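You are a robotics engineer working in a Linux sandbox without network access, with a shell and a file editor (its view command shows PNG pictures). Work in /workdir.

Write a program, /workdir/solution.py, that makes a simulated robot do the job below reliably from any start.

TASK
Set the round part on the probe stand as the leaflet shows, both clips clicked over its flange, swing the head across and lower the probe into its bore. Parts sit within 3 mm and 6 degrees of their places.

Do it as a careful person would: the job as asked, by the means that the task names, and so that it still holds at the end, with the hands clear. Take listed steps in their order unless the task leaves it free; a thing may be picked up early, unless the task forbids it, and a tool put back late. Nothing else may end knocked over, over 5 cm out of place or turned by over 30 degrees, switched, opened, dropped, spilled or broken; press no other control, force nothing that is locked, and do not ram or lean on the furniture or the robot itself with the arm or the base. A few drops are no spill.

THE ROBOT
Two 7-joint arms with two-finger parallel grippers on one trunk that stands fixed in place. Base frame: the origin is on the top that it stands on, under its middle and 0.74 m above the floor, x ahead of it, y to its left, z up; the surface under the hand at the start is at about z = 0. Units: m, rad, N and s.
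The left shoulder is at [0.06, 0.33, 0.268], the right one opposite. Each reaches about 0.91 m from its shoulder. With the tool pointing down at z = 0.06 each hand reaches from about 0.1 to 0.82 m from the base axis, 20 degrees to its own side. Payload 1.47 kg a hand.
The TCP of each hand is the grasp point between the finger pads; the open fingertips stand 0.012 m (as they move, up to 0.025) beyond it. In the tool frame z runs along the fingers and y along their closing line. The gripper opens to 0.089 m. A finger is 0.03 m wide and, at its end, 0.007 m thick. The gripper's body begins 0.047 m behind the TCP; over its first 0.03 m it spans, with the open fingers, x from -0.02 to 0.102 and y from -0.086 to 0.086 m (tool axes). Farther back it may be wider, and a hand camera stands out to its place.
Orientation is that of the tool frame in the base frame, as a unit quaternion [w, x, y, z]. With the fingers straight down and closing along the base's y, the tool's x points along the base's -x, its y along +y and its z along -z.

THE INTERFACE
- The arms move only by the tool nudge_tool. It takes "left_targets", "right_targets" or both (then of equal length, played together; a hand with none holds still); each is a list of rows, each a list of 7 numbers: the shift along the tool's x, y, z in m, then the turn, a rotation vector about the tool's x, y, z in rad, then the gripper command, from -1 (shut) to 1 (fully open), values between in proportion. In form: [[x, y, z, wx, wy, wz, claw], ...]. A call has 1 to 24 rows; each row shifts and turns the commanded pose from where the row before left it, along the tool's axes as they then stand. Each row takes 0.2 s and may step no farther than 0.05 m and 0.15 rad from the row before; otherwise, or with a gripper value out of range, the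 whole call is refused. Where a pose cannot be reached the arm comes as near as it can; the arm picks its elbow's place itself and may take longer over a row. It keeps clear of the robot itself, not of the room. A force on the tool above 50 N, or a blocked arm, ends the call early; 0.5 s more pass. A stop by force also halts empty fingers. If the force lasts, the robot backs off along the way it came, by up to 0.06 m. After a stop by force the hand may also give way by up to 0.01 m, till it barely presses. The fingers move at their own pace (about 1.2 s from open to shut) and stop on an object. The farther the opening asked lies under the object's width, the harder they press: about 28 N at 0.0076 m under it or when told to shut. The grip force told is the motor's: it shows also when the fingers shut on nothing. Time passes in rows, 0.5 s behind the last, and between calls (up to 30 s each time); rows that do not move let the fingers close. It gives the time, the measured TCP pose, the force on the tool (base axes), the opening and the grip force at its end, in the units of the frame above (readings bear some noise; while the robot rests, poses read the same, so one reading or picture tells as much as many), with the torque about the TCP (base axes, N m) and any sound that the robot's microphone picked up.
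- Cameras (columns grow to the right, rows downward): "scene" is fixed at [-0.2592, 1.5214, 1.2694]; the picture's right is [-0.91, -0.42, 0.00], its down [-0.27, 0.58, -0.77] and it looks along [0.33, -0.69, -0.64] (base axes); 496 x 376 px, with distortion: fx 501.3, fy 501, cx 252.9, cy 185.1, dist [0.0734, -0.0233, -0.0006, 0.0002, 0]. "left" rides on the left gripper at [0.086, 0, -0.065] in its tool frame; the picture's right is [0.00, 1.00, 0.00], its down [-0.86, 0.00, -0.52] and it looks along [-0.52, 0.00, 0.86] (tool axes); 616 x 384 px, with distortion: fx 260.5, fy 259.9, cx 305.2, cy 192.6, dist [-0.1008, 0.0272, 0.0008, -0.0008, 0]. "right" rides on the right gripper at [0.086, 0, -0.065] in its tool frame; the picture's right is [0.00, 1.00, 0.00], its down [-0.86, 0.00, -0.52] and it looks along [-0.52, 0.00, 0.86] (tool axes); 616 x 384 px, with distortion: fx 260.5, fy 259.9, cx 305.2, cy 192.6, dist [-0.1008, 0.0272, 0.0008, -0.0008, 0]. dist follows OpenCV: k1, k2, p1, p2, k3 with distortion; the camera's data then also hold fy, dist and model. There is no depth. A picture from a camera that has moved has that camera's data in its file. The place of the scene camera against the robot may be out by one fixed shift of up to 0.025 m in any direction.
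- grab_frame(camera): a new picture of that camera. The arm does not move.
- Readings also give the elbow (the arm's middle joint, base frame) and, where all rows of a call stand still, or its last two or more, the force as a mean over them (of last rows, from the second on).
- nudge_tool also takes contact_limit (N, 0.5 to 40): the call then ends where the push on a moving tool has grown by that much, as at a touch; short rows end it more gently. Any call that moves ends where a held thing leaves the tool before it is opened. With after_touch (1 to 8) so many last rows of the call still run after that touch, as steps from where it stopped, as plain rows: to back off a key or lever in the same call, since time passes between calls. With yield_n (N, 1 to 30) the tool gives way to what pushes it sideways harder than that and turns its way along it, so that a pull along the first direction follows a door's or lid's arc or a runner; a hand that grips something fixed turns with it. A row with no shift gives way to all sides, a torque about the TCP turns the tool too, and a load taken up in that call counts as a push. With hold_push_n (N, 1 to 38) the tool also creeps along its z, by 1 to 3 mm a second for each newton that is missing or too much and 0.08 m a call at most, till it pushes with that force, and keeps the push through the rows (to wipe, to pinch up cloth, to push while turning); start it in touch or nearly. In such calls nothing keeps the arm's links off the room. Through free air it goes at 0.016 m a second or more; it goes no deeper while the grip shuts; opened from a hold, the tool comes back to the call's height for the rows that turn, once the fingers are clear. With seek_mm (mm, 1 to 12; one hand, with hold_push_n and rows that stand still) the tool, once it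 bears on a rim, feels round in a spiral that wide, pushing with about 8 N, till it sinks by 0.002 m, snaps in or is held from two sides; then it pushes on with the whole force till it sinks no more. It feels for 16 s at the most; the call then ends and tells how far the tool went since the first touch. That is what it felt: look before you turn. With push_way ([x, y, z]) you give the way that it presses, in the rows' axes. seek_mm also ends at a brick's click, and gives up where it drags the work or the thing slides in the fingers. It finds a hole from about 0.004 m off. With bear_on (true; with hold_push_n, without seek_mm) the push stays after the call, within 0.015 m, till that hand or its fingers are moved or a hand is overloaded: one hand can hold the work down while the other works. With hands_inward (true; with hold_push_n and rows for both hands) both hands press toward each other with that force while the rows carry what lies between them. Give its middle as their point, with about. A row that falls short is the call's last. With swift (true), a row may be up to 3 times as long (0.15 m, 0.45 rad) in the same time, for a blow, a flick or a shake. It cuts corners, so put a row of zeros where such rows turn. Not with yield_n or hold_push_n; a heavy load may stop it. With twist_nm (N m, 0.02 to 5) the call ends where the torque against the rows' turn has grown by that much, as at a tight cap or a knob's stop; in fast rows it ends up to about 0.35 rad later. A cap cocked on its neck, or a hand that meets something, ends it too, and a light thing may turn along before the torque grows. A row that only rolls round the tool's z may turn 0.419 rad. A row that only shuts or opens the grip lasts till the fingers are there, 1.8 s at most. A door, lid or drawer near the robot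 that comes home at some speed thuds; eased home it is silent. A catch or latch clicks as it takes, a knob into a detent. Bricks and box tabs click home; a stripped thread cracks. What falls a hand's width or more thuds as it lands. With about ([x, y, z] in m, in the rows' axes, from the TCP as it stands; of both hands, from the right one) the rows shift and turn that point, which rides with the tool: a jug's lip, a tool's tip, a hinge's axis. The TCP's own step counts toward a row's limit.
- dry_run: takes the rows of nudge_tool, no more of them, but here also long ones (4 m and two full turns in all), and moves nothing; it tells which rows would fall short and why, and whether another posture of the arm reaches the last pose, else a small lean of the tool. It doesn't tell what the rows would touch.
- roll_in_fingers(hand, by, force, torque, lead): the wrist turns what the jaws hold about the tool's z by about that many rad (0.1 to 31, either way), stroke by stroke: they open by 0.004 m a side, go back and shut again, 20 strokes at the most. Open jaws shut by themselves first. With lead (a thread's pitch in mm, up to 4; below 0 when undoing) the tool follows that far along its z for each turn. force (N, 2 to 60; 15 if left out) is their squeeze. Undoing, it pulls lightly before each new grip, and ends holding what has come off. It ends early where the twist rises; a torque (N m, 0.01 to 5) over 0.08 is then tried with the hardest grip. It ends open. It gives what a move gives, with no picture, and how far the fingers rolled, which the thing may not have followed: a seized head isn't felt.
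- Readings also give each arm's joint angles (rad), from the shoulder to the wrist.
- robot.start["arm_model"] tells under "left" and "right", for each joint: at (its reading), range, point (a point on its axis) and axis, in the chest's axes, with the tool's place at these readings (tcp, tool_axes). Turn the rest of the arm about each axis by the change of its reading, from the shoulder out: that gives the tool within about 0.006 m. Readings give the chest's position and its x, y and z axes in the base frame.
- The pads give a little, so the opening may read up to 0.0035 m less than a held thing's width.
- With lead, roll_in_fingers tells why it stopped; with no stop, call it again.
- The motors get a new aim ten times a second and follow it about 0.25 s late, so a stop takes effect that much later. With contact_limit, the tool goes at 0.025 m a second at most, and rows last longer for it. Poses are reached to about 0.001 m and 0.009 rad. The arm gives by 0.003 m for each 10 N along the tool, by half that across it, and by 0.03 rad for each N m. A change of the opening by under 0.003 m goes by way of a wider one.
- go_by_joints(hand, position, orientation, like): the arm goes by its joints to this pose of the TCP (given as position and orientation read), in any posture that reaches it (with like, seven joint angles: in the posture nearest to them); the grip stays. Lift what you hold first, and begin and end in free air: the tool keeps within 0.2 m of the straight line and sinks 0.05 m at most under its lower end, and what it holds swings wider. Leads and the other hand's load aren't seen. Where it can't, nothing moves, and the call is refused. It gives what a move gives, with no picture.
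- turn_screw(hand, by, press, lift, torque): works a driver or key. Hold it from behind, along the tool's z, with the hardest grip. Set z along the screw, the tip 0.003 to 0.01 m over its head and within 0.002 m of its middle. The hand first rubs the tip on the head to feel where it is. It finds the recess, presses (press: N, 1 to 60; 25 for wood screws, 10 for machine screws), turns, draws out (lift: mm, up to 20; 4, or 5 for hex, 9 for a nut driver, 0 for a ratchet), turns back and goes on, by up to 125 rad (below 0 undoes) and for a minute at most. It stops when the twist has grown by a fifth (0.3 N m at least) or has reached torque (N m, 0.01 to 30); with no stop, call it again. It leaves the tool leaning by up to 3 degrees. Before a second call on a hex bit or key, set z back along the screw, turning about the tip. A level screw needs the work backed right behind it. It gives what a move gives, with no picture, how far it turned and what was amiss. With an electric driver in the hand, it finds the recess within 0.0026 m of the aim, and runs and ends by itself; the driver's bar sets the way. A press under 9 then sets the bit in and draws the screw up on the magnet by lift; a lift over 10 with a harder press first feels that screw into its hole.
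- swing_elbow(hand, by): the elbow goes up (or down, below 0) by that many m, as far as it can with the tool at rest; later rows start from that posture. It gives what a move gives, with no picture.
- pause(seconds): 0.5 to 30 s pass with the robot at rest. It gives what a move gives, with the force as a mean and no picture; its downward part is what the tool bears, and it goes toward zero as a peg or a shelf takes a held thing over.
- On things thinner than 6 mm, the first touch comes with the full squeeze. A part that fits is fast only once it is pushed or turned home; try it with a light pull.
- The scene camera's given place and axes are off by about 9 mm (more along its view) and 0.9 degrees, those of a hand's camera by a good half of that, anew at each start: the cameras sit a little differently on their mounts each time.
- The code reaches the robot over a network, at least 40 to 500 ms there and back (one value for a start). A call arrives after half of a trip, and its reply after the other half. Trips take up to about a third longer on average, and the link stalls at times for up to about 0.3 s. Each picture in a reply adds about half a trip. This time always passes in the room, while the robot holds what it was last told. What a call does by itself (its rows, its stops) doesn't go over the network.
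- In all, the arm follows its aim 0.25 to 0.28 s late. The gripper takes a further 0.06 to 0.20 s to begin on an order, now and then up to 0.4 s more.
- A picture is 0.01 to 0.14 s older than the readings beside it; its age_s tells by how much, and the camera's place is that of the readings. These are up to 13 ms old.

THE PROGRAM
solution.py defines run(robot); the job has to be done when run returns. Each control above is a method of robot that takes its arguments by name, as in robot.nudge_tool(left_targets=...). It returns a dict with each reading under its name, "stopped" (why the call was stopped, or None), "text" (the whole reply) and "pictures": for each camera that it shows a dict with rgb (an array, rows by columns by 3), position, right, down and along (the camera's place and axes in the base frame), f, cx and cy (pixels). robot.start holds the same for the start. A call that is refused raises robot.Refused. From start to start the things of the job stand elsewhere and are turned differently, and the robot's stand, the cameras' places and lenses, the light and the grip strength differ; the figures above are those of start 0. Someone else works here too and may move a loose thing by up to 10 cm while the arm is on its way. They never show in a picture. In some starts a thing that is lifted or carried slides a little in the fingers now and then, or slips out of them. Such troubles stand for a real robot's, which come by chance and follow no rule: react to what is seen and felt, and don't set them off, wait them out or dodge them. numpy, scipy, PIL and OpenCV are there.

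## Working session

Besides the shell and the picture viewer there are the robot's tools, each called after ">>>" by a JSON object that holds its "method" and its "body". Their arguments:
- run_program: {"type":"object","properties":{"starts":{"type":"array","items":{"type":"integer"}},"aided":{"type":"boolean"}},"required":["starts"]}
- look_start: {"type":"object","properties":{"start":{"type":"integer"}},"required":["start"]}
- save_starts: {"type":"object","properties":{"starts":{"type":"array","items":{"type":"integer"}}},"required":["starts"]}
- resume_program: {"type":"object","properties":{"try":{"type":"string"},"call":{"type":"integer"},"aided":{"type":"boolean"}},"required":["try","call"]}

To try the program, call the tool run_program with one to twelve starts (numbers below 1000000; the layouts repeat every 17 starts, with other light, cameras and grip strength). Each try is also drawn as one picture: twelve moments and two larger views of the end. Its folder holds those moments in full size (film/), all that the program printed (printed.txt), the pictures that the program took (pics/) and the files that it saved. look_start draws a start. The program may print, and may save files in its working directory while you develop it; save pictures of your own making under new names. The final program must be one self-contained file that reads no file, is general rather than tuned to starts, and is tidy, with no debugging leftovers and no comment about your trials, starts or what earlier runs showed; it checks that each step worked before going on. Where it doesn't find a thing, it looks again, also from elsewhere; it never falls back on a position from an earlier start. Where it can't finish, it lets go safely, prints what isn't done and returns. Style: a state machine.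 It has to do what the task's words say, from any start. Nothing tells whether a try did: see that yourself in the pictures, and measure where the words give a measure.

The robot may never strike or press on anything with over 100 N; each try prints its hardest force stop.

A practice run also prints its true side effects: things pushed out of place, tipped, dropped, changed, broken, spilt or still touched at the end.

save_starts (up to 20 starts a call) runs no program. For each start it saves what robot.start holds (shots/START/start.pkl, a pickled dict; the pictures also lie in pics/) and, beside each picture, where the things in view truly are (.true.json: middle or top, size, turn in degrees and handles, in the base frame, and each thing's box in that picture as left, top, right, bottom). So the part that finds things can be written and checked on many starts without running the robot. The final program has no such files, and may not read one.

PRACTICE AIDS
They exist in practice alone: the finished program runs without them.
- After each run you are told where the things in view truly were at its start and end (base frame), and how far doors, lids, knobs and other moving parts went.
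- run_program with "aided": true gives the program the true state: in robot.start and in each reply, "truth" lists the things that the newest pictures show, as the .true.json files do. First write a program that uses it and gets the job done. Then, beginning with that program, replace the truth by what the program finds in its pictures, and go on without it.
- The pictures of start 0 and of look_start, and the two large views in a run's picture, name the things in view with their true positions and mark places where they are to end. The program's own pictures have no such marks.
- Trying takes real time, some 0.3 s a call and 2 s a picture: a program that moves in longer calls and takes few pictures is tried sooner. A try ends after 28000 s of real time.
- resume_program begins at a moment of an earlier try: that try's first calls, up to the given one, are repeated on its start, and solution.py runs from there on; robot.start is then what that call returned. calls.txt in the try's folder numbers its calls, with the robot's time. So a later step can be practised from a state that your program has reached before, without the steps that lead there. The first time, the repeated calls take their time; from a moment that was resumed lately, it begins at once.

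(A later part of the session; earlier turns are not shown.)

```bash
cd /workdir && W=240 ./lg 026_start39 20 100; ls runs/026_start39 | grep -v '^[vs][0-9]'; cat runs/026_start39/printed.txt
```

```text
20 t42.3 go -> [388.5 582.2 344.2] F [-0.2, 0.4, -0.3] gap 88.6 0.1 [-0.2 -0.7 -0.1 2.6 1.9 -0.3 -0.5]
21 t45.3 go -> [191.3 274.3 371. ] F [0.3, 0.6, 0.6] gap 88.6 0.0 [ 0.7 -0.8 0.1 2.3 2.9 -1.5 1.3]
22 t47.2 go -> [236.7 304.1 154.1] F [-0.7, -0.2, -0.3] gap 88.6 0.1 [ 0.6 -0.6 0.1 2.8 2.8 -0.8 1.5]
23 PIC v006
24 t49.4 go -> [305.8 260.6 253.9] F [-0.7, 0.2, 0.6] gap 88.6 0.0 [ 0.6 -0.7 0.2 2.6 2.7 -0.8 1.4]
25 t51.9 go -> [471.1 211.2 366.5] F [-0.8, 0.1, -0.5] gap 88.6 0.0 [ 0.3 -0.7 0.1 2.7 1.5 0.1 1. ]
26 t54.2 go -> [345.2 246.2 223.4] F [0.5, 0.5, -0.6] gap 88.6 0.0 [ 0. -0.8 0. 2.7 0.4 1.1 0.6]
27 t55.7 go -> [281.8 330.2 205.3] F [0.7, 0.4, 0.3] gap 88.6 0.0 [-0.1 -0.8 -0. 2.7 0.1 1.3 0.4]
28 PIC v007
29 t59.6 go -> [286.6 333.2 238.3] F [0.3, -0.9, 0.0] gap 88.6 0.0 [-0.1 -0.8 -0. 2.6 0.1 1.4 0.4]
30 t62.5 go -> [283.4 282.8 213.3] F [0.9, -1.0, 0.1] gap 88.6 0.2 [ 0.9 -0.9 -0. 2.8 -0.6 1.4 -1.1]
31 PIC v008
32 t67.7 go -> [294.5 118.3 197. ] F [-0.5, -0.2, 0.2] gap 88.6 0.1 [ 1.1 -0.5 0. 2.7 -0.7 1.1 2. ]
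33 PIC v009
# cpu 32
# cam [ 2. 5.1 0.3 -4.1 1.9 -0.2] stand [264.1 318. 0. ]
# holder q0.66 mid [269.3 139.8 10. ] tilt 0.0 axis 0 x 0/0
# glass insert q0.69 mid [113.1 231.2 7. ] tilt 0.0 axis -144 x 111/0
# centring pin q0.65 mid [163.6 270.5 18.5] tilt 0.0 axis 25 x -34/-0
# centring pin q0.64 mid [417.6 163.9 18.5] tilt 0.0 axis 171 x 30/0
# centring pin q0.53 mid [ 96.4 113.3 18.4] tilt 157.7 axis -114 x -114/22
# round part q0.69 mid [356.4 495.7 12. ] tilt 0.0 axis -145 x 30/0
# clip q0.53 mid [361.5 88.7 9.5] tilt 91.4 axis -156 x 114/6
# clip q0.52 mid [162.3 159.2 8. ] tilt 87.7 axis -30 x -120/-7
# STATE choose call 33
# STATE inspect call 33
34 t97.7 go -> [118.2 229.1 95.3] F [-0.1, -0.9, -0.7] gap 88.6 0.0 [ 1.3 -0.9 -0.3 3.1 -0.2 1.3 0.2]
35 PIC v010
36 t100.5 go -> [107.5 204.8 120.5] F [0.4, 0.0, 0.7] gap 88.6 0.0 [ 1.6 -0.8 -0.2 3. -0.2 1.4 1.1]
37 t103.4 go -> [ 43. 190.1 103.6] F [0.8, -0.6, 0.4] gap 88.6 0.0 [ 1.9 -0.5 0.2 2.9 -0.2 1.3 2.7]
38 PIC v011
39 t105.8 go -> [ 62.6 194.4 145.8] F [0.1, 0.7, -0.7] gap 88.6 0.0 [ 1.7 -0.6 0.2 2.8 -0.1 1.5 2.4]
40 t107.1 go -> [ 70.6 199.8 157.3] F [-0.1, -1.0, 0.3] gap 88.6 0.0 [ 1.6 -0.7 0.2 2.8 -0.1 1.5 2.2]
41 t108.6 go -> [ 84.8 198.3 160.5] F [0.4, 0.0, -0.4] gap 88.6 0.1 [ 1.4 -0.7 0.1 2.8 -0.1 1.5 1.9]
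41 go REFUSED it found no way there; nothing moved [ 0.58 -0.56 -0.16 2.98 0.18 1.26 0.37]
42 t110.9 go -> [114.2 215.6 121.8] F [-0.2, 0.4, 0.4] gap 88.6 0.0 [ 1. -0.6 0. 2.9 0.1 1.4 1.1]
42 go REFUSED it found no way there; nothing moved [ 0.58 -0.56 -0.16 2.98 0.18 1.26 0.37]
43 t112.9 go -> [127.3 224.6 105.9] F [0.7, 0.6, 0.4] gap 88.6 0.0 [ 0.8 -0.6 -0. 2.9 0.1 1.3 0.7]
43 go REFUSED it found no way there; nothing moved [ 0.58 -0.56 -0.16 2.98 0.18 1.26 0.37]
44 t116.5 nudge12 [18.6 -6.1 6. ] c1.00 {lim10} -> [139.4 231.8 93.7] F [-0.4, 0.6, 0.4] gap 88.6 0.0
45 PIC v012
# glass insert q0.75 mid [112.6 230.3 7. ] tilt 0.0 axis 176 x -41/0
# STATE plan call 45
# plan the glass insert [264. 318.] 6.9 lean 20 20 width 52.0 lift [-0. -0. 45.] at [14.4 0. 28.9]
# STATE pick call 45
46 t121.7 nudge1 [0. 0. 0.] c0.35 -> [139.2 231.8 93.6] F [0.3, -0.4, 0.2] gap 60.0 0.1
47 t124.5 go -> [310.6 33.4 177.6] F [0.0, 0.3, -0.1] gap 60.0 0.1 [ 1.5 -0.6 -0.7 2.8 1.4 0.2 -0.8]
48 t127.0 go -> [119.7 225.8 108. ] F [0.6, -0.4, -0.5] gap 60.0 0.0 [ 2.4 -0.7 -1.2 2.7 2.7 -1. -1.9]
48 go REFUSED it found no way there; nothing moved [ 2.44 -0.64 -1.35 2.79 2.64 -0.87 -1.97]
49 t130.7 nudge12 [-0.6 -1. 32.7] c0.35 {lim10} -> [113.5 229.1 88.5] F [0.0, -0.5, 0.4] gap 60.0 0.1
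50 PIC v013
51 t133.5 nudge10 [15.4 0. 42.3] c0.35 {lim4.0} -> [113.3 229.3 59. ] F [-1.0, 0.1, 0.5] gap 60.0 0.1 left hand out of reach, approached as far as the arm can: row 5 (row 5: the arm would meet the robot's body; short by 0.004 m and 0.0 rad)
# SETBACK the fingers touched something on their way to the glass insert
# STATE recover call 51
52 t134.6 nudge1 [0. 0. 0.] c0.35 -> [113.3 229.2 59.1] F [-0.2, 0.8, -1.0] gap 60.0 0.0
53 t137.2 nudge4 [ -6.1 0. -17. ] c0.35 {lim13.0} -> [113.9 228.8 76.7] F [0.3, 0.4, -0.3] gap 60.0 0.0
# STATE choose call 53
# STATE inspect call 53
54 t138.9 nudge1 [0. 0. 0.] c1.00 -> [113.8 229. 76.6] F [0.0, -0.3, -0.5] gap 89.0 0.1
55 t140.1 go -> [113.9 229. 76.5] F [-0.1, -0.9, 0.0] gap 89.0 0.0 stops so far: 1 stopped (left hand): the arm was blocked (arm near the robot's body); the commanded pose is now the measured one [ 2.4 -0.3 -1.4 2.7 3. -0.8 -2.4] POSTURE [ 
# SETBACK the arm stopped on its way (stopped (left hand): the arm was blocked (arm near the robot's body); the commanded pose is now the measured one)
# STATE recover call 55
# STATE choose call 55
# STATE inspect call 55
56 t141.2 go -> [113.8 229. 76.5] F [0.9, -0.1, 0.5] gap 89.0 0.0 stops so far: 2 stopped (left hand): the arm was blocked (arm near the robot's body); the commanded pose is now the measured one [ 2.4 -0.3 -1.4 2.7 3. -0.8 -2.4] POSTURE [ 2
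# SETBACK the arm stopped on its way (stopped (left hand): the arm was blocked (arm near the robot's body); the commanded pose is now the measured one)
# STATE recover call 56
# STATE choose call 56
# STATE inspect call 56
57 t142.8 go -> [113.5 225.5 95. ] F [-0.5, -0.4, 0.0] gap 89.0 0.1 stops so far: 2 [ 2.6 -0.7 -1.4 2.7 2.6 -1. -2.1]
58 PIC v014
59 t145.4 go -> [109.6 224.3 95.3] F [-0.3, 0.1, -0.1] gap 89.0 0.0 stops so far: 2 [ 2.9 -0.4 -1.3 2.8 2.7 -1. -2.9]
60 PIC v015
61 t148.4 go -> [272.2 1.8 129.5] F [0.1, -0.2, 1.0] gap 89.0 0.0 stops so far: 2 [ 1.9 -0.4 -0.9 2.7 1.8 -0. -2.7]
62 t151.4 go -> [183.7 270.5 103.9] F [1.0, 0.0, -0.5] gap 89.0 0.1 stops so far: 2 [ 0.2 -0.5 -0.3 2.9 0.2 1.3 -2.7]
63 PIC v016
# glass insert q0.63 mid [112.8 230.7 7. ] tilt 0.0 axis 134 x 161/-0
# STATE plan call 63
# plan the glass insert [264. 318.] 6.6 lean 60 60 width 52.0 lift [-0. -0. 45.] at [-21.1 0. 24.3]
# STATE pick call 63
64 t157.3 nudge1 [0. 0. 0.] c0.35 -> [184.9 270. 103.9] F [0.1, -1.3, 0.1] gap 59.8 0.1 stops so far: 2
65 t158.9 go -> [215.5 288.2 212.3] F [-0.4, 0.7, 0.5] gap 59.8 0.0 stops so far: 2 [ 0.2 -0.6 -0.3 2.6 0.1 1.6 -2.6]
66 t161.8 go -> [115.2 220.2 75.7] F [-0.2, 0.1, 0.3] gap 59.8 0.0 stops so far: 2 [-0.1 0.6 1.3 2.6 -0.5 1.6 -2.7]
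67 PIC v017
68 t165.6 nudge10 [-39. -0. 22.5] c0.35 {lim4.0} -> [115.9 220.7 30.8] F [0.1, -0.2, 0.0] gap 59.8 0.0 stops so far: 2
69 t167.9 nudge1 [0. 0. 0.] c-1.00 -> [116. 220.7 30.9] F [-0.4, 0.0, -0.3] gap 51.2 27.5 stops so far: 2
70 PIC v018
# load [-1.7 0.3 0.6] [ 0. -0.2 0. ]
71 t171.4 nudge7 [ 39. -0. -22.5] c-1.00 {lim13.0} -> [115.1 220.6 75.7] F [-0.2, -0.9, -0.7] gap 51.2 27.1 stops so far: 2
# STATE put call 71
72 t173.4 go -> [119.3 206.3 83.8] F [0.9, -0.4, -1.2] gap 51.2 26.5 stops so far: 2 [-0.1 0.7 1.3 2.5 -0.5 1.7 -2.7]
72 go REFUSED it found no way there; nothing moved [-0.81 -0.26 0.8 2.05 0.35 1.75 -2.71]
73 t176.4 go -> [236.2 202.9 151.8] F [-0.5, -0.6, -0.8] gap 51.2 27.3 stops so far: 2 [-0.4 0.2 1. 2.3 -0.1 1.7 -2.7]
74 t178.1 go -> [370.7 244.8 283.7] F [0.7, 0.4, -0.7] gap 51.2 27.2 stops so far: 2 [-0.8 -0.3 0.8 2. 0.4 1.8 -2.7]
75 t180.9 go -> [348.7 547. 332.6] F [0.5, -0.5, -1.2] gap 51.2 27.3 stops so far: 2 [-0.8 -0.2 -0.1 2. 0.4 1.6 -2.8]
76 t182.7 go -> [178.3 413. 107. ] F [-0.5, 0.4, -1.1] gap 51.2 27.0 stops so far: 2 [-0.6 0.1 -0.5 2.6 0.3 1.6 -2.8]
77 t185.0 go -> [261.5 327.7 110.1] F [-0.8, 0.3, -0.5] gap 51.2 26.9 stops so far: 2 [-0.5 -0.3 -0.4 2.9 0.7 1.3 -2.7]
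78 PIC v019
# load [-0.1 -0.2 -0.1] [ 0. -1.5 -0. ]
79 t187.6 go -> [262. 328.4 110.9] F [-0.2, 0.4, -0.7] gap 51.2 27.4 stops so far: 2 [-0.9 -0.2 -0. 2.9 0.8 1.4 -2.8]
80 PIC v020
# load [-1.8 -0.1 2.3] [-0. -1.9 0. ]
81 t190.5 go -> [260.6 336.3 115.5] F [-1.0, 0.0, -1.1] gap 51.2 27.1 stops so far: 2 [-0.2 -0.4 -0.8 2.9 0.6 1.2 -2.6]
82 t192.0 go -> [261.3 330. 113.6] F [-0.3, 0.2, -0.6] gap 51.2 26.7 stops so far: 2 [ 0.1 -0.5 -1.1 2.9 0.5 1.2 -2.5]
83 PIC v021
# load [-0.7 -0.4 0.5] [ 0. -0.1 0. ]
# SETBACK the glass insert keeps sliding in the fingers
# STATE recover call 83
84 t194.9 go -> [223.5 326. 164.9] F [0.7, 0.0, -0.7] gap 51.2 27.4 stops so far: 2 [ 0.1 -0.6 -0.9 2.8 0.3 1.5 -2.5]
85 t196.2 go -> [227.3 381.1 220.5] F [0.5, 0.5, -0.2] gap 51.2 27.1 stops so far: 2 [-0.1 -0.6 -0.8 2.6 0.2 1.7 -2.5]
86 t198.6 go -> [300.1 270.1 247.9] F [-0.4, -0.5, -0.8] gap 51.2 27.7 stops so far: 2 [-0. -0.2 0.3 2.2 0. 1.8 -2.6]
87 t200.7 go -> [180. 247.7 121.9] F [0.4, 0.1, -0.2] gap 14.9 1.3 stops so far: 2 stopped (left hand): the held thing left the tool; the commanded pose is now the measured one [-0.3 0.2 1.1 2.5 -0.2 1.6 -2.9] POSTURE [-0.2 0.5 1.2 2.5 -0.4
# SETBACK the arm stopped on its way (stopped (left hand): the held thing left the tool; the commanded pose is now the measured one)
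# STATE recover call 87
# STATE search call 87
88 t203.1 nudge1 [0. 0. 0.] c1.00 -> [180.4 247.9 122. ] F [0.1, -0.9, 0.5] gap 88.9 0.1 heard: thud stops so far: 2
89 t205.4 go -> [290.7 193.6 127.5] F [0.2, -0.6, 0.8] gap 88.9 0.1 stops so far: 2 [-0.6 0.6 1.2 2.1 -0.3 1.7 -2.7]
90 PIC v022
91 t209.1 go -> [225.1 162.1 285.7] F [-0.4, -0.3, -0.8] gap 88.9 0.2 stops so far: 2 [-0.3 0.6 1.1 1.9 0.1 2.3 -2.8]
92 t211.8 go -> [255.9 389.1 389.2] F [-0.6, -0.8, -0.2] gap 88.9 0.0 stops so far: 2 [-0.4 -0.3 -0.5 2.1 0.5 2.2 -2.7]
93 t213.8 go -> [176.2 394.6 127. ] F [0.0, 0.0, 0.1] gap 88.9 0.0 stops so far: 2 [-0.5 -0.4 -0.7 2.8 0.2 1.4 -2.7]
94 PIC v023
95 t216.6 go -> [197.5 328.7 161.1] F [0.1, 0.4, -0.5] gap 88.9 0.0 stops so far: 2 [ 0. -0.6 -0.4 2.8 0.1 1.5 -2. ]
96 t219.1 go -> [157.4 192.4 173. ] F [-0.7, 0.3, 0.7] gap 88.9 0.3 stops so far: 2 [ 1.1 -0.8 0.2 2.8 -0.1 1.4 -0.6]
97 PIC v024
# SETBACK no glass insert is to be seen
# STATE recover call 97
# STATE choose call 97
# STATE search call 97
98 t226.4 go -> [320.3 422. 330.1] F [0.3, 0.5, 0.9] gap 88.9 0.1 stops so far: 2 [-0.2 -0.3 -0.4 2.1 0.3 1.8 -1.8]
99 t228.2 go -> [241.5 561.1 162.1] F [-0.5, 0.7, -0.1] gap 88.9 0.0 stops so far: 2 [-0.7 -0.1 -0.7 2.5 0.6 1.4 -2.5]
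100 PIC v025
calls.txt
film
film.png
log.txt
pics
printed.txt
solution.py
setback: the fingers touched something on their way to the glass insert
setback: the arm stopped on its way (stopped (left hand): the arm was blocked (arm near the robot's body); the commanded pose is now the measured one)
setback: the arm stopped on its way (stopped (left hand): the arm was blocked (arm near the robot's body); the commanded pose is now the measured one)
setback: the glass insert keeps sliding in the fingers
setback: the arm stopped on its way (stopped (left hand): the held thing left the tool; the commanded pose is now the measured one)
setback: no glass insert is to be seen
setback: no glass insert is to be seen
setback: no glass insert is to be seen
setback: no glass insert is to be seen
setback: no glass insert is to be seen
not done: setting the glass insert, setting centring pin 1, setting centring pin 2, setting centring pin 3, setting the round part, setting the left clip, setting the right clip, swinging the head across and lowering the probe
real 673 cpu 187 seated 0
```

View /workdir/start0/pics/000_scene.png

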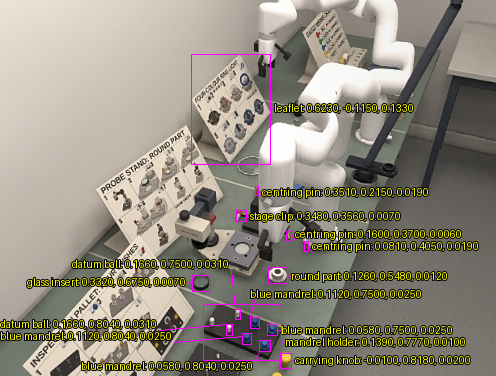

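>>> {"method": "run_program", "body": {"starts": [43,38]}}

```text
start 43: the program ran to its end; ended at 622 s after 253 calls; force stops 0; side effects: none; picture: runs/027_start43/film.png
truly, at the start (base frame, m): glass insert middle [0.332, 0.7, 0.007], turned 154.0 degrees; round part middle [0.118, 0.499, 0.012], turned 167.0 degrees; centring pin middle [0.24, 0.425, 0.019], turned 40.0 degrees; centring pin middle [0.193, 0.333, 0.019], turned -72.0 degrees; centring pin middle [0.388, 0.38, 0.019], turned 106.0 degrees; stage clip middle [0.403, 0.42, 0.007], turned 63.0 degrees; stage clip middle [0.197, 0.258, 0.007], turned -84.0 degrees; clear window ring middle [0.436, 0.071, 0.004], turned 90.0 degrees; blue mandrel middle [0.058, 0.75, 0.025], turned 90.0 degrees; leaflet middle [0.623, -0.115, 0.133], turned -90.0 degrees; blue mandrel middle [0.112, 0.75, 0.025], turned 90.0 degrees; blue bezel middle [0.276, 0.088, 0.004], turned -90.0 degrees; blue mandrel middle [0.058, 0.804, 0.025], turned 90.0 degrees; datum ball middle [0.166, 0.75, 0.031], turned 90.0 degrees; blue mandrel middle [0.112, 0.804, 0.025], turned 90.0 degrees; datum ball middle [0.166, 0.804, 0.031], turned 90.0 degrees
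truly, at the end (base frame, m): glass insert middle [0.264, 0.518, 0.042], turned -134.0 degrees; round part middle [0.118, 0.499, 0.012], turned 167.0 degrees; centring pin middle [0.24, 0.425, 0.019], turned 40.0 degrees; centring pin middle [0.193, 0.333, 0.019], turned -72.0 degrees; centring pin middle [0.388, 0.38, 0.019], turned 106.0 degrees; stage clip middle [0.403, 0.42, 0.007], turned 63.0 degrees; stage clip middle [0.197, 0.258, 0.007], turned -84.0 degrees; small probe head middle [0.37, 0.6, 0.2], slid to 0.0 (shut 0.0, open 0.05); swivel column middle [0.386, 0.518, 0.118], turned to 0.0 degrees (shut 0.0, open 90.0); leaflet middle [0.561, 0.361, 0.133], turned -88.0 degrees; pin holder middle [0.28, 0.32, 0.01], turned -82.0 degrees; datum ball middle [0.166, 0.75, 0.031], turned 90.0 degrees; datum ball middle [0.22, 0.804, 0.031], turned 90.0 degrees; blue mandrel middle [0.112, 0.75, 0.025], turned 90.0 degrees; datum ball middle [0.166, 0.804, 0.031], turned 90.0 degrees; mandrel holder middle [0.139, 0.777, 0.01], turned -90.0 degrees
truly, parts that move: small probe head slides from 0 (shut) to 50 (open) mm: 0 at the start, 0 to 0 on the way, 0 at the end; swivel column turns from 0 (shut) to 90 (open) degrees: 0 at the start, 0 to 0 on the way, 0 at the end
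setback: the arm stopped on its way (stopped (left hand): the held thing left the tool; the commanded pose is now the measured one)
setback: no glass insert is to be seen
setback: no glass insert is to be seen
setback: no glass insert is to be seen
setback: no glass insert is to be seen
setback: no glass insert is to be seen
setback: no glass insert is to be seen
setback: the glass insert is not where it was
setback: no glass insert is to be seen
setback: no glass insert is to be seen
not done: setting the glass insert, setting centring pin 1, setting centring pin 2, setting centring pin 3, setting the round part, setting the left clip, setting the right clip, swinging the head across and lowering the probe
real 859 cpu 276 seated 0

start 38: the program ran to its end; ended at 775 s after 358 calls; force stops 0; side effects: none; picture: runs/027_start38/film.png
truly, at the start (base frame, m): glass insert middle [0.092, 0.66, 0.007], turned 59.0 degrees; round part middle [0.118, 0.519, 0.012], turned -26.0 degrees; centring pin middle [0.285, 0.243, 0.019], turned 30.0 degrees; centring pin middle [0.232, 0.607, 0.019], turned -133.0 degrees; centring pin middle [0.343, 0.246, 0.019], turned 81.0 degrees; stage clip middle [0.166, 0.419, 0.007], turned 115.0 degrees; stage clip middle [0.408, 0.371, 0.007], turned -109.0 degrees; clear window ring middle [0.436, 0.071, 0.004], turned 90.0 degrees; blue mandrel middle [0.058, 0.75, 0.025], turned 90.0 degrees; blue mandrel middle [0.112, 0.75, 0.025], turned 90.0 degrees; blue mandrel middle [0.058, 0.804, 0.025], turned 90.0 degrees; datum ball middle [0.166, 0.75, 0.031], turned 90.0 degrees; blue mandrel middle [0.112, 0.804, 0.025], turned 90.0 degrees; datum ball middle [0.166, 0.804, 0.031], turned 90.0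 degrees; leaflet middle [0.623, -0.115, 0.133], turned -90.0 degrees; carrying knob middle [-0.01, 0.818, 0.02], turned 90.0 degrees
truly, at the end (base frame, m): glass insert middle [0.265, 0.518, 0.042], turned 26.0 degrees; round part middle [0.264, 0.518, 0.061], turned 117.0 degrees; centring pin middle [0.238, 0.543, 0.047], turned -145.0 degrees; centring pin middle [0.238, 0.493, 0.047], turned 9.0 degrees; centring pin middle [0.3, 0.518, 0.047], turned -148.0 degrees; stage clip middle [0.264, 0.559, 0.052], turned 1.0 degrees; stage clip middle [0.264, 0.478, 0.052], turned 180.0 degrees; small probe head middle [0.304, 0.503, 0.15], slid to 0.05 (shut 0.0, open 0.05); swivel column middle [0.386, 0.518, 0.118], turned to 89.8 degrees (shut 0.0, open 90.0); pin holder middle [0.269, 0.34, 0.01], turned -90.0 degrees; leaflet middle [0.584, 0.422, 0.133], turned -97.0 degrees; datum ball middle [0.166, 0.75, 0.031], turned 90.0 degrees; blue bezel middle [0.276, 0.088, 0.004], turned -90.0 degrees
truly, parts that move: small probe head slides from 0 (shut) to 50 (open) mm: 0 at the start, 0 to 50 on the way, 50 at the end; swivel column turns from 0 (shut) to 90 (open) degrees: 0 at the start, 0 to 90 on the way, 89.8 at the end
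done: the part is clipped to the stand and the probe is in its bore
real 901 cpu 87 seated 7
```

```bash
cd /workdir; W=240 ./lg 027_start43 30 75; W=200 ./lg 027_start38 | grep '^#' | grep -v STATE
```

```text
30 t83.2 go -> [423.3 524.1 328.1] F [0.2, 0.7, 0.3] gap 89.1 0.1 [-1.4 -0.2 0.8 1.9 0.2 1.5 1.6]
31 t84.8 go -> [292.7 707.9 280.6] F [-0.5, -0.6, 0.1] gap 89.1 0.0 [-1.9 -0.2 0.6 2.1 0.5 1.2 1.5]
32 t86.4 go -> [293.2 706.7 130.3] F [-0.3, 0.8, 0.1] gap 89.1 0.0 [-1.8 0. 0.6 2.3 0.5 0.8 1.4]
33 PIC v010
34 t89.3 go -> [116. 814.4 162.9] F [-0.2, -0.5, -0.8] gap 89.1 0.0 [-1.5 -0.1 -0.1 2.6 -0.6 -0. 0.9]
35 t91.6 go -> [194. 620.8 176.8] F [-0.5, 1.0, -0.6] gap 89.1 0.0 [-1.1 -0.2 -0.9 2.8 -1.8 -0.8 0.6]
36 t93.4 go -> [234.1 644.5 78. ] F [0.5, 0.5, 0.6] gap 89.1 0.1 [-1.5 0.4 -0.2 2.9 -1.1 -1. -0.1]
37 PIC v011
38 t95.7 go -> [253.4 641.4 98.3] F [-0.1, 0.0, 0.2] gap 89.1 0.0 [-1.6 0.1 -0. 2.8 -1.5 -0.7 0.4]
39 t96.9 go -> [253.6 655.7 103.6] F [0.3, 0.1, 0.0] gap 89.1 0.1 [-1.6 0.1 0. 2.7 -1.6 -0.5 0.7]
40 PIC v012
# glass insert q0.93 mid [330.6 699.1 7. ] tilt 0.0 axis 18 x -75/0
# STATE plan call 40
# plan the glass insert [263. 518.] 7.3 lean 40 40 width 52.0 lift [-27. -7. 48.] at [19.5 -0. 27.6]
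# STATE pick call 40
41 t101.5 nudge1 [0. 0. 0.] c0.35 -> [253.4 655.6 103.4] F [1.3, -0.4, 1.1] gap 60.0 0.0
42 t102.7 go -> [262.2 672.6 143.7] F [-0.3, -0.1, -0.5] gap 60.0 0.1 [-1.6 0. 0. 2.6 -1.7 -0.6 0.8]
43 t107.1 go -> [238.7 674.5 157.8] F [-0.3, 0.5, 0.6] gap 60.0 0.0 [-1.6 0.1 -0.1 2.4 -2.1 -0.8 -2.2]
44 t108.6 go -> [302.1 690.6 80.9] F [0.2, 0.0, -0.1] gap 60.0 0.0 [-1.3 0.4 -0.2 2.4 -1.7 -0.7 -2.6]
45 PIC v013
46 t112.7 nudge12 [ 9.6 -0. 54.2] c0.35 {lim4.0} -> [328. 698.2 33.5] F [0.1, 0.7, -0.4] gap 60.0 0.0
47 t114.5 nudge1 [0. 0. 0.] c-1.00 -> [328. 698.2 33.8] F [-0.2, 0.1, 0.9] gap 51.6 19.8
48 PIC v014
# load [ 0. -0. 0.3] [ 0. -0.7 0. ]
49 t118.3 nudge9 [ -9.6 -0. -54.2] c-1.00 {lim13.0} -> [301.7 691.6 81.6] F [0.1, 0.2, -0.7] gap 51.6 20.3
# STATE put call 49
50 t120.5 go -> [204.6 716.7 189.7] F [0.4, 0.0, -0.9] gap 51.6 19.5 [-1.4 0.1 -0.4 2.4 -2. -0.8 -2.2]
50 go REFUSED it found no way there; nothing moved [-0.59 -0.89 -0.22 2.96 -1.13 1.11 -1.48]
51 t122.9 go -> [238.5 740.7 241.7] F [0.8, -0.6, 0.0] gap 51.0 19.6 [-1. -0.4 -0.3 2.7 -1.6 0.2 -1.8]
52 t124.9 go -> [145.6 625.9 212.7] F [-0.2, -0.2, -1.7] gap 51.0 20.0 [-0.6 -0.9 -0.2 3. -1.1 1.1 -1.5]
53 t126.9 go -> [264.1 513.8 113.7] F [-0.1, 0.7, 0.8] gap 11.7 1.5 stopped (left hand): the held thing left the tool; the commanded pose is now the measured one [-0.3 -0.5 0. 2.9 -0.9 0.9 -0.9]
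# SETBACK the arm stopped on its way (stopped (left hand): the held thing left the tool; the commanded pose is now the measured one)
# STATE recover call 53
# STATE search call 53
54 t129.3 nudge1 [0. 0. 0.] c1.00 -> [264.1 514. 113.8] F [0.2, -0.6, 0.0] gap 88.4 0.1
55 t132.4 go -> [168.9 611.3 127.5] F [0.3, -0.2, -0.3] gap 88.4 0.1 [-1.6 0.1 -0. 2.3 0.6 1.4 -2.7]
56 PIC v015
57 t135.0 go -> [ 59.8 782. 183.9] F [-0.6, -0.5, 0.0] gap 88.4 0.0 [-1.7 -0.1 0.1 2.3 -0.2 0.8 -2.1]
58 t136.8 go -> [205.8 855.9 387.4] F [0.0, -0.1, 0.0] gap 88.4 0.1 [-1.7 -0.3 0.3 2.3 -1.1 0.1 -1.4]
59 t138.7 go -> [376.1 674.8 372.1] F [-0.5, -0.3, -0.2] gap 88.4 0.1 [-1.8 -0.5 0.5 2.3 -1.9 -0.5 -0.7]
60 t140.5 go -> [256.5 479.5 263.4] F [-0.1, 0.3, -0.5] gap 88.4 0.0 [-1.9 -0.7 0.8 2.3 -2.6 -1.3 -0.1]
61 t141.7 go -> [254.4 482.9 184.5] F [0.7, -0.5, -0.2] gap 88.4 0.0 [-2. -0.7 0.9 2.5 -2.5 -1. -0.1]
62 PIC v016
63 t144.0 go -> [250.3 553.9 221.9] F [0.2, 0.0, -0.5] gap 88.4 0.0 [-1.9 -0.6 0.6 2.6 -2.4 -0.9 -0.2]
64 t146.1 go -> [346.1 739.7 390.8] F [0.5, -0.7, -0.1] gap 88.4 0.1 [-1.4 -0.5 0.3 2.5 -1.3 0.1 -0.4]
65 t149.1 go -> [298.9 616. 272.2] F [-0.5, -0.2, 0.6] gap 88.4 0.1 [-0.9 -0.4 0.2 2.4 -0.2 1.1 -0.5]
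66 t150.3 go -> [337. 516.9 251.6] F [-0.5, -0.1, 0.5] gap 88.4 0.0 [-0.7 -0.4 0.2 2.3 -0. 1.3 -0.6]
67 PIC v017
# SETBACK no glass insert is to be seen
# STATE recover call 67
# STATE choose call 67
# STATE search call 67
68 t158.4 go -> [351.4 574.5 323.9] F [0.2, 0.2, 0.8] gap 88.4 0.1 [-0.8 -0.3 0.1 2. 0. 1.5 0. ]
69 t160.9 go -> [304.5 697.2 269. ] F [-0.3, -0.6, 0.0] gap 88.4 0.1 [-1.1 -0.1 -0. 2. 0.2 1.3 1.2]
70 t162.1 go -> [310.1 691.7 219. ] F [-0.1, -0.6, 0.4] gap 88.4 0.1 [-1. -0.1 0. 2.1 0.2 1.1 1.2]
71 PIC v018
72 t164.3 go -> [358.5 696.6 280.7] F [-0.4, 0.5, -0.1] gap 88.4 0.0 [-1. 0. 0. 1.8 0.1 1.4 0.7]
73 t166.6 go -> [445.9 678.2 297.6] F [-0.1, -1.0, 0.2] gap 88.4 0.1 [-0.7 0.3 0.1 1.5 -0.1 1.5 -0.4]
74 PIC v019
75 t169.2 go -> [351.4 712.7 290.4] F [-0.2, 1.0, 0.1] gap 88.4 0.0 [-0.8 0.1 -0.1 1.7 -0. 1.5 -0.2]
# cpu 36
# cam [ 3.2 -1.5 2. 9.9 -1.5 -9. ] stand [264.1 517.4 0. ]
# holder q0.78 mid [269.2 339.4 10. ] tilt 0.0 axis 0 x 0/0
# glass insert q0.66 mid [ 92.4 659.6 7. ] tilt 0.0 axis 170 x -43/0
# centring pin q0.76 mid [343.8 244.8 18.9] tilt 8.5 axis 112 x -144/2
# centring pin q0.74 mid [285.2 241.7 18.5] tilt 0.0 axis 106 x -148/0
# centring pin q0.71 mid [232. 606.4 18.5] tilt 0.0 axis 118 x 79/-0
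# round part q0.69 mid [118.8 517.9 12. ] tilt 0.0 axis 23 x -81/0
# clip q0.66 mid [166.1 418. 6.9] tilt 83.4 axis 61 x -29/-4
# clip q0.63 mid [408.5 371.6 7.5] tilt 85.8 axis -162 x 108/1
# glass insert q0.86 mid [ 92. 659.3 7. ] tilt 0.0 axis 142 x 18/0
# plan the glass insert [264. 517.] 4.7 lean 0 0 width 52.0 lift [-0. 0. 45.] at [ 0. -0. 29.3]
# load [-0.6 -0.2 0. ] [ 0. 0. -0.]
# load [-0.6 -0.3 0.2] [ 0. -0. 0.]
# height 4.1 -> 0.2 off [0.2 0.6]
# check the glass insert 0.53 [ 1. 0.2 -0.7 -0.8 0.9 0. ]
# centring pin q0.86 mid [343.7 245.7 18.5] tilt 0.0 axis -172 x -70/0
# plan centring pin 1 [300. 517.] 1.8 lean 20 20 width 12.0 lift [-0. 0. 45.] at [19.2 0. 40.2]
# load [-0.5 0.3 -0.1] [ 0. -1.1 -0. ]
# load [-0.2 -0.5 0. ] [ 0. -1.1 0. ]
# height 11.0 -> -0.2 off [0.4 0.7]
# check centring pin 1 0.59 [ 0.6 0.4 -0.9 0.3 0.2 0. ]
# centring pin q0.90 mid [285. 241.9 18.5] tilt 0.0 axis -88 x -91/-0
# plan centring pin 2 [239. 543.] 1.3 lean 0 0 width 12.0 lift [-0. -0. 45.] at [ 9. -0. 41.4]
# load [-0.4 0.1 -0.3] [-0. -1.4 -0. ]
# load [0.1 0.1 1.3] [ 0. 0.5 -0. ]
# height 12.3 -> -2.7 off [-0.9 -0.3]
# check centring pin 2 0.65 [-0.5 -0.4 -0.2 -0.1 -0.2 0. ]
# centring pin q0.84 mid [231.9 606.3 18.5] tilt 0.0 axis 86 x -52/0
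# plan centring pin 3 [239. 492.] 1.6 lean 0 0 width 12.0 lift [-0. 0. 45.] at [ 9. -0. 41.4]
# load [-0.1 -0.2 -0.1] [-0. 0.1 -0. ]
# load [-0.1 0.2 -0.6] [ 0. -0.1 0. ]
# height 11.8 -> -2.0 off [-1. 1.4]
# check centring pin 3 0.71 [-0.8 0.3 -0.2 0.2 -0.3 0. ]
# round part q0.70 mid [118.3 517.9 12. ] tilt 0.0 axis 112 x 52/-0
# plan the round part [264. 517.] 2.0 lean 10 10 width 36.6 lift [-0. 0. 45.] at [11.8 0. 36.9]
# load [ 0.1 0.5 -0.2] [ 0. -0.9 0. ]
# load [-0. -0.5 -0.1] [ 0. -1.1 0. ]
# height 0.0 -> 0.0 off [0.1 0.3]
# check the round part 0.61 [ 0.5 -0.8 0.1 -2. -2.2 -0. ]
# holder q0.78 mid [269. 339.3 10. ] tilt 0.0 axis 0 x 0/0
# clip q0.71 mid [166.2 417.7 7.1] tilt 88.1 axis 61 x -29/-3
# plan the left clip [264. 567.] 5.5 lean 10 90 width 16.0 lift [-7. 4. 44.] at [-52.5 0. 20.5]
# load [-0.1 0.1 0.3] [-0. 0.7 -0. ]
# load [-2.2 -0. -0.1] [-0. 0.3 0. ]
# height 8.8 -> -2.8 off [0.2 0.3]
# check the left clip 0.69 [-0. -0.1 -1.2 0.4 -0.3 0.8]
# holder q0.78 mid [268.8 339.4 10. ] tilt 0.0 axis 0 x -0/0
# clip q0.69 mid [408.8 370.5 7.2] tilt 88.2 axis -163 x 107/-3
# plan the holder [239. 293.] 4.0 lean 8 80 width 16.0 lift [ 0. -0. 45.] at [-51.9 -0. 29. ]
# load [ 0.1 -0.2 0.1] [-0. 0.5 -0. ]
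# load [-2.3 0. 0.2] [ 0. 0.4 -0. ]
# height -2.6 -> -2.6 off [-0.5 0.3]
# clip q0.61 mid [245.5 299.7 31.8] tilt 2.0 axis 165 x 47/1
# plan the right clip [264. 467.] 1.9 lean 19 20 width 16.0 lift [-1. -0. 45.] at [16.9 -0. 60.1]
# load [-0.1 0.1 -0. ] [ 0. -0.1 0. ]
# load [-0.4 0.1 -0.1] [-0. -0.8 -0. ]
# height 0.9 -> 0.9 off [-0.7 0. ]
# check the right clip 0.57 [ 0.4 0.8 -0.4 4.3 -1. -3.1]
# head 0.64 [ 0.1 -7. ] now [90.6 7.7]
# head 0.4 [90.6 -2.2] now [89.8 51.6]
# head 0.43 [ 89. -50.5] now [89. 50.5]
```

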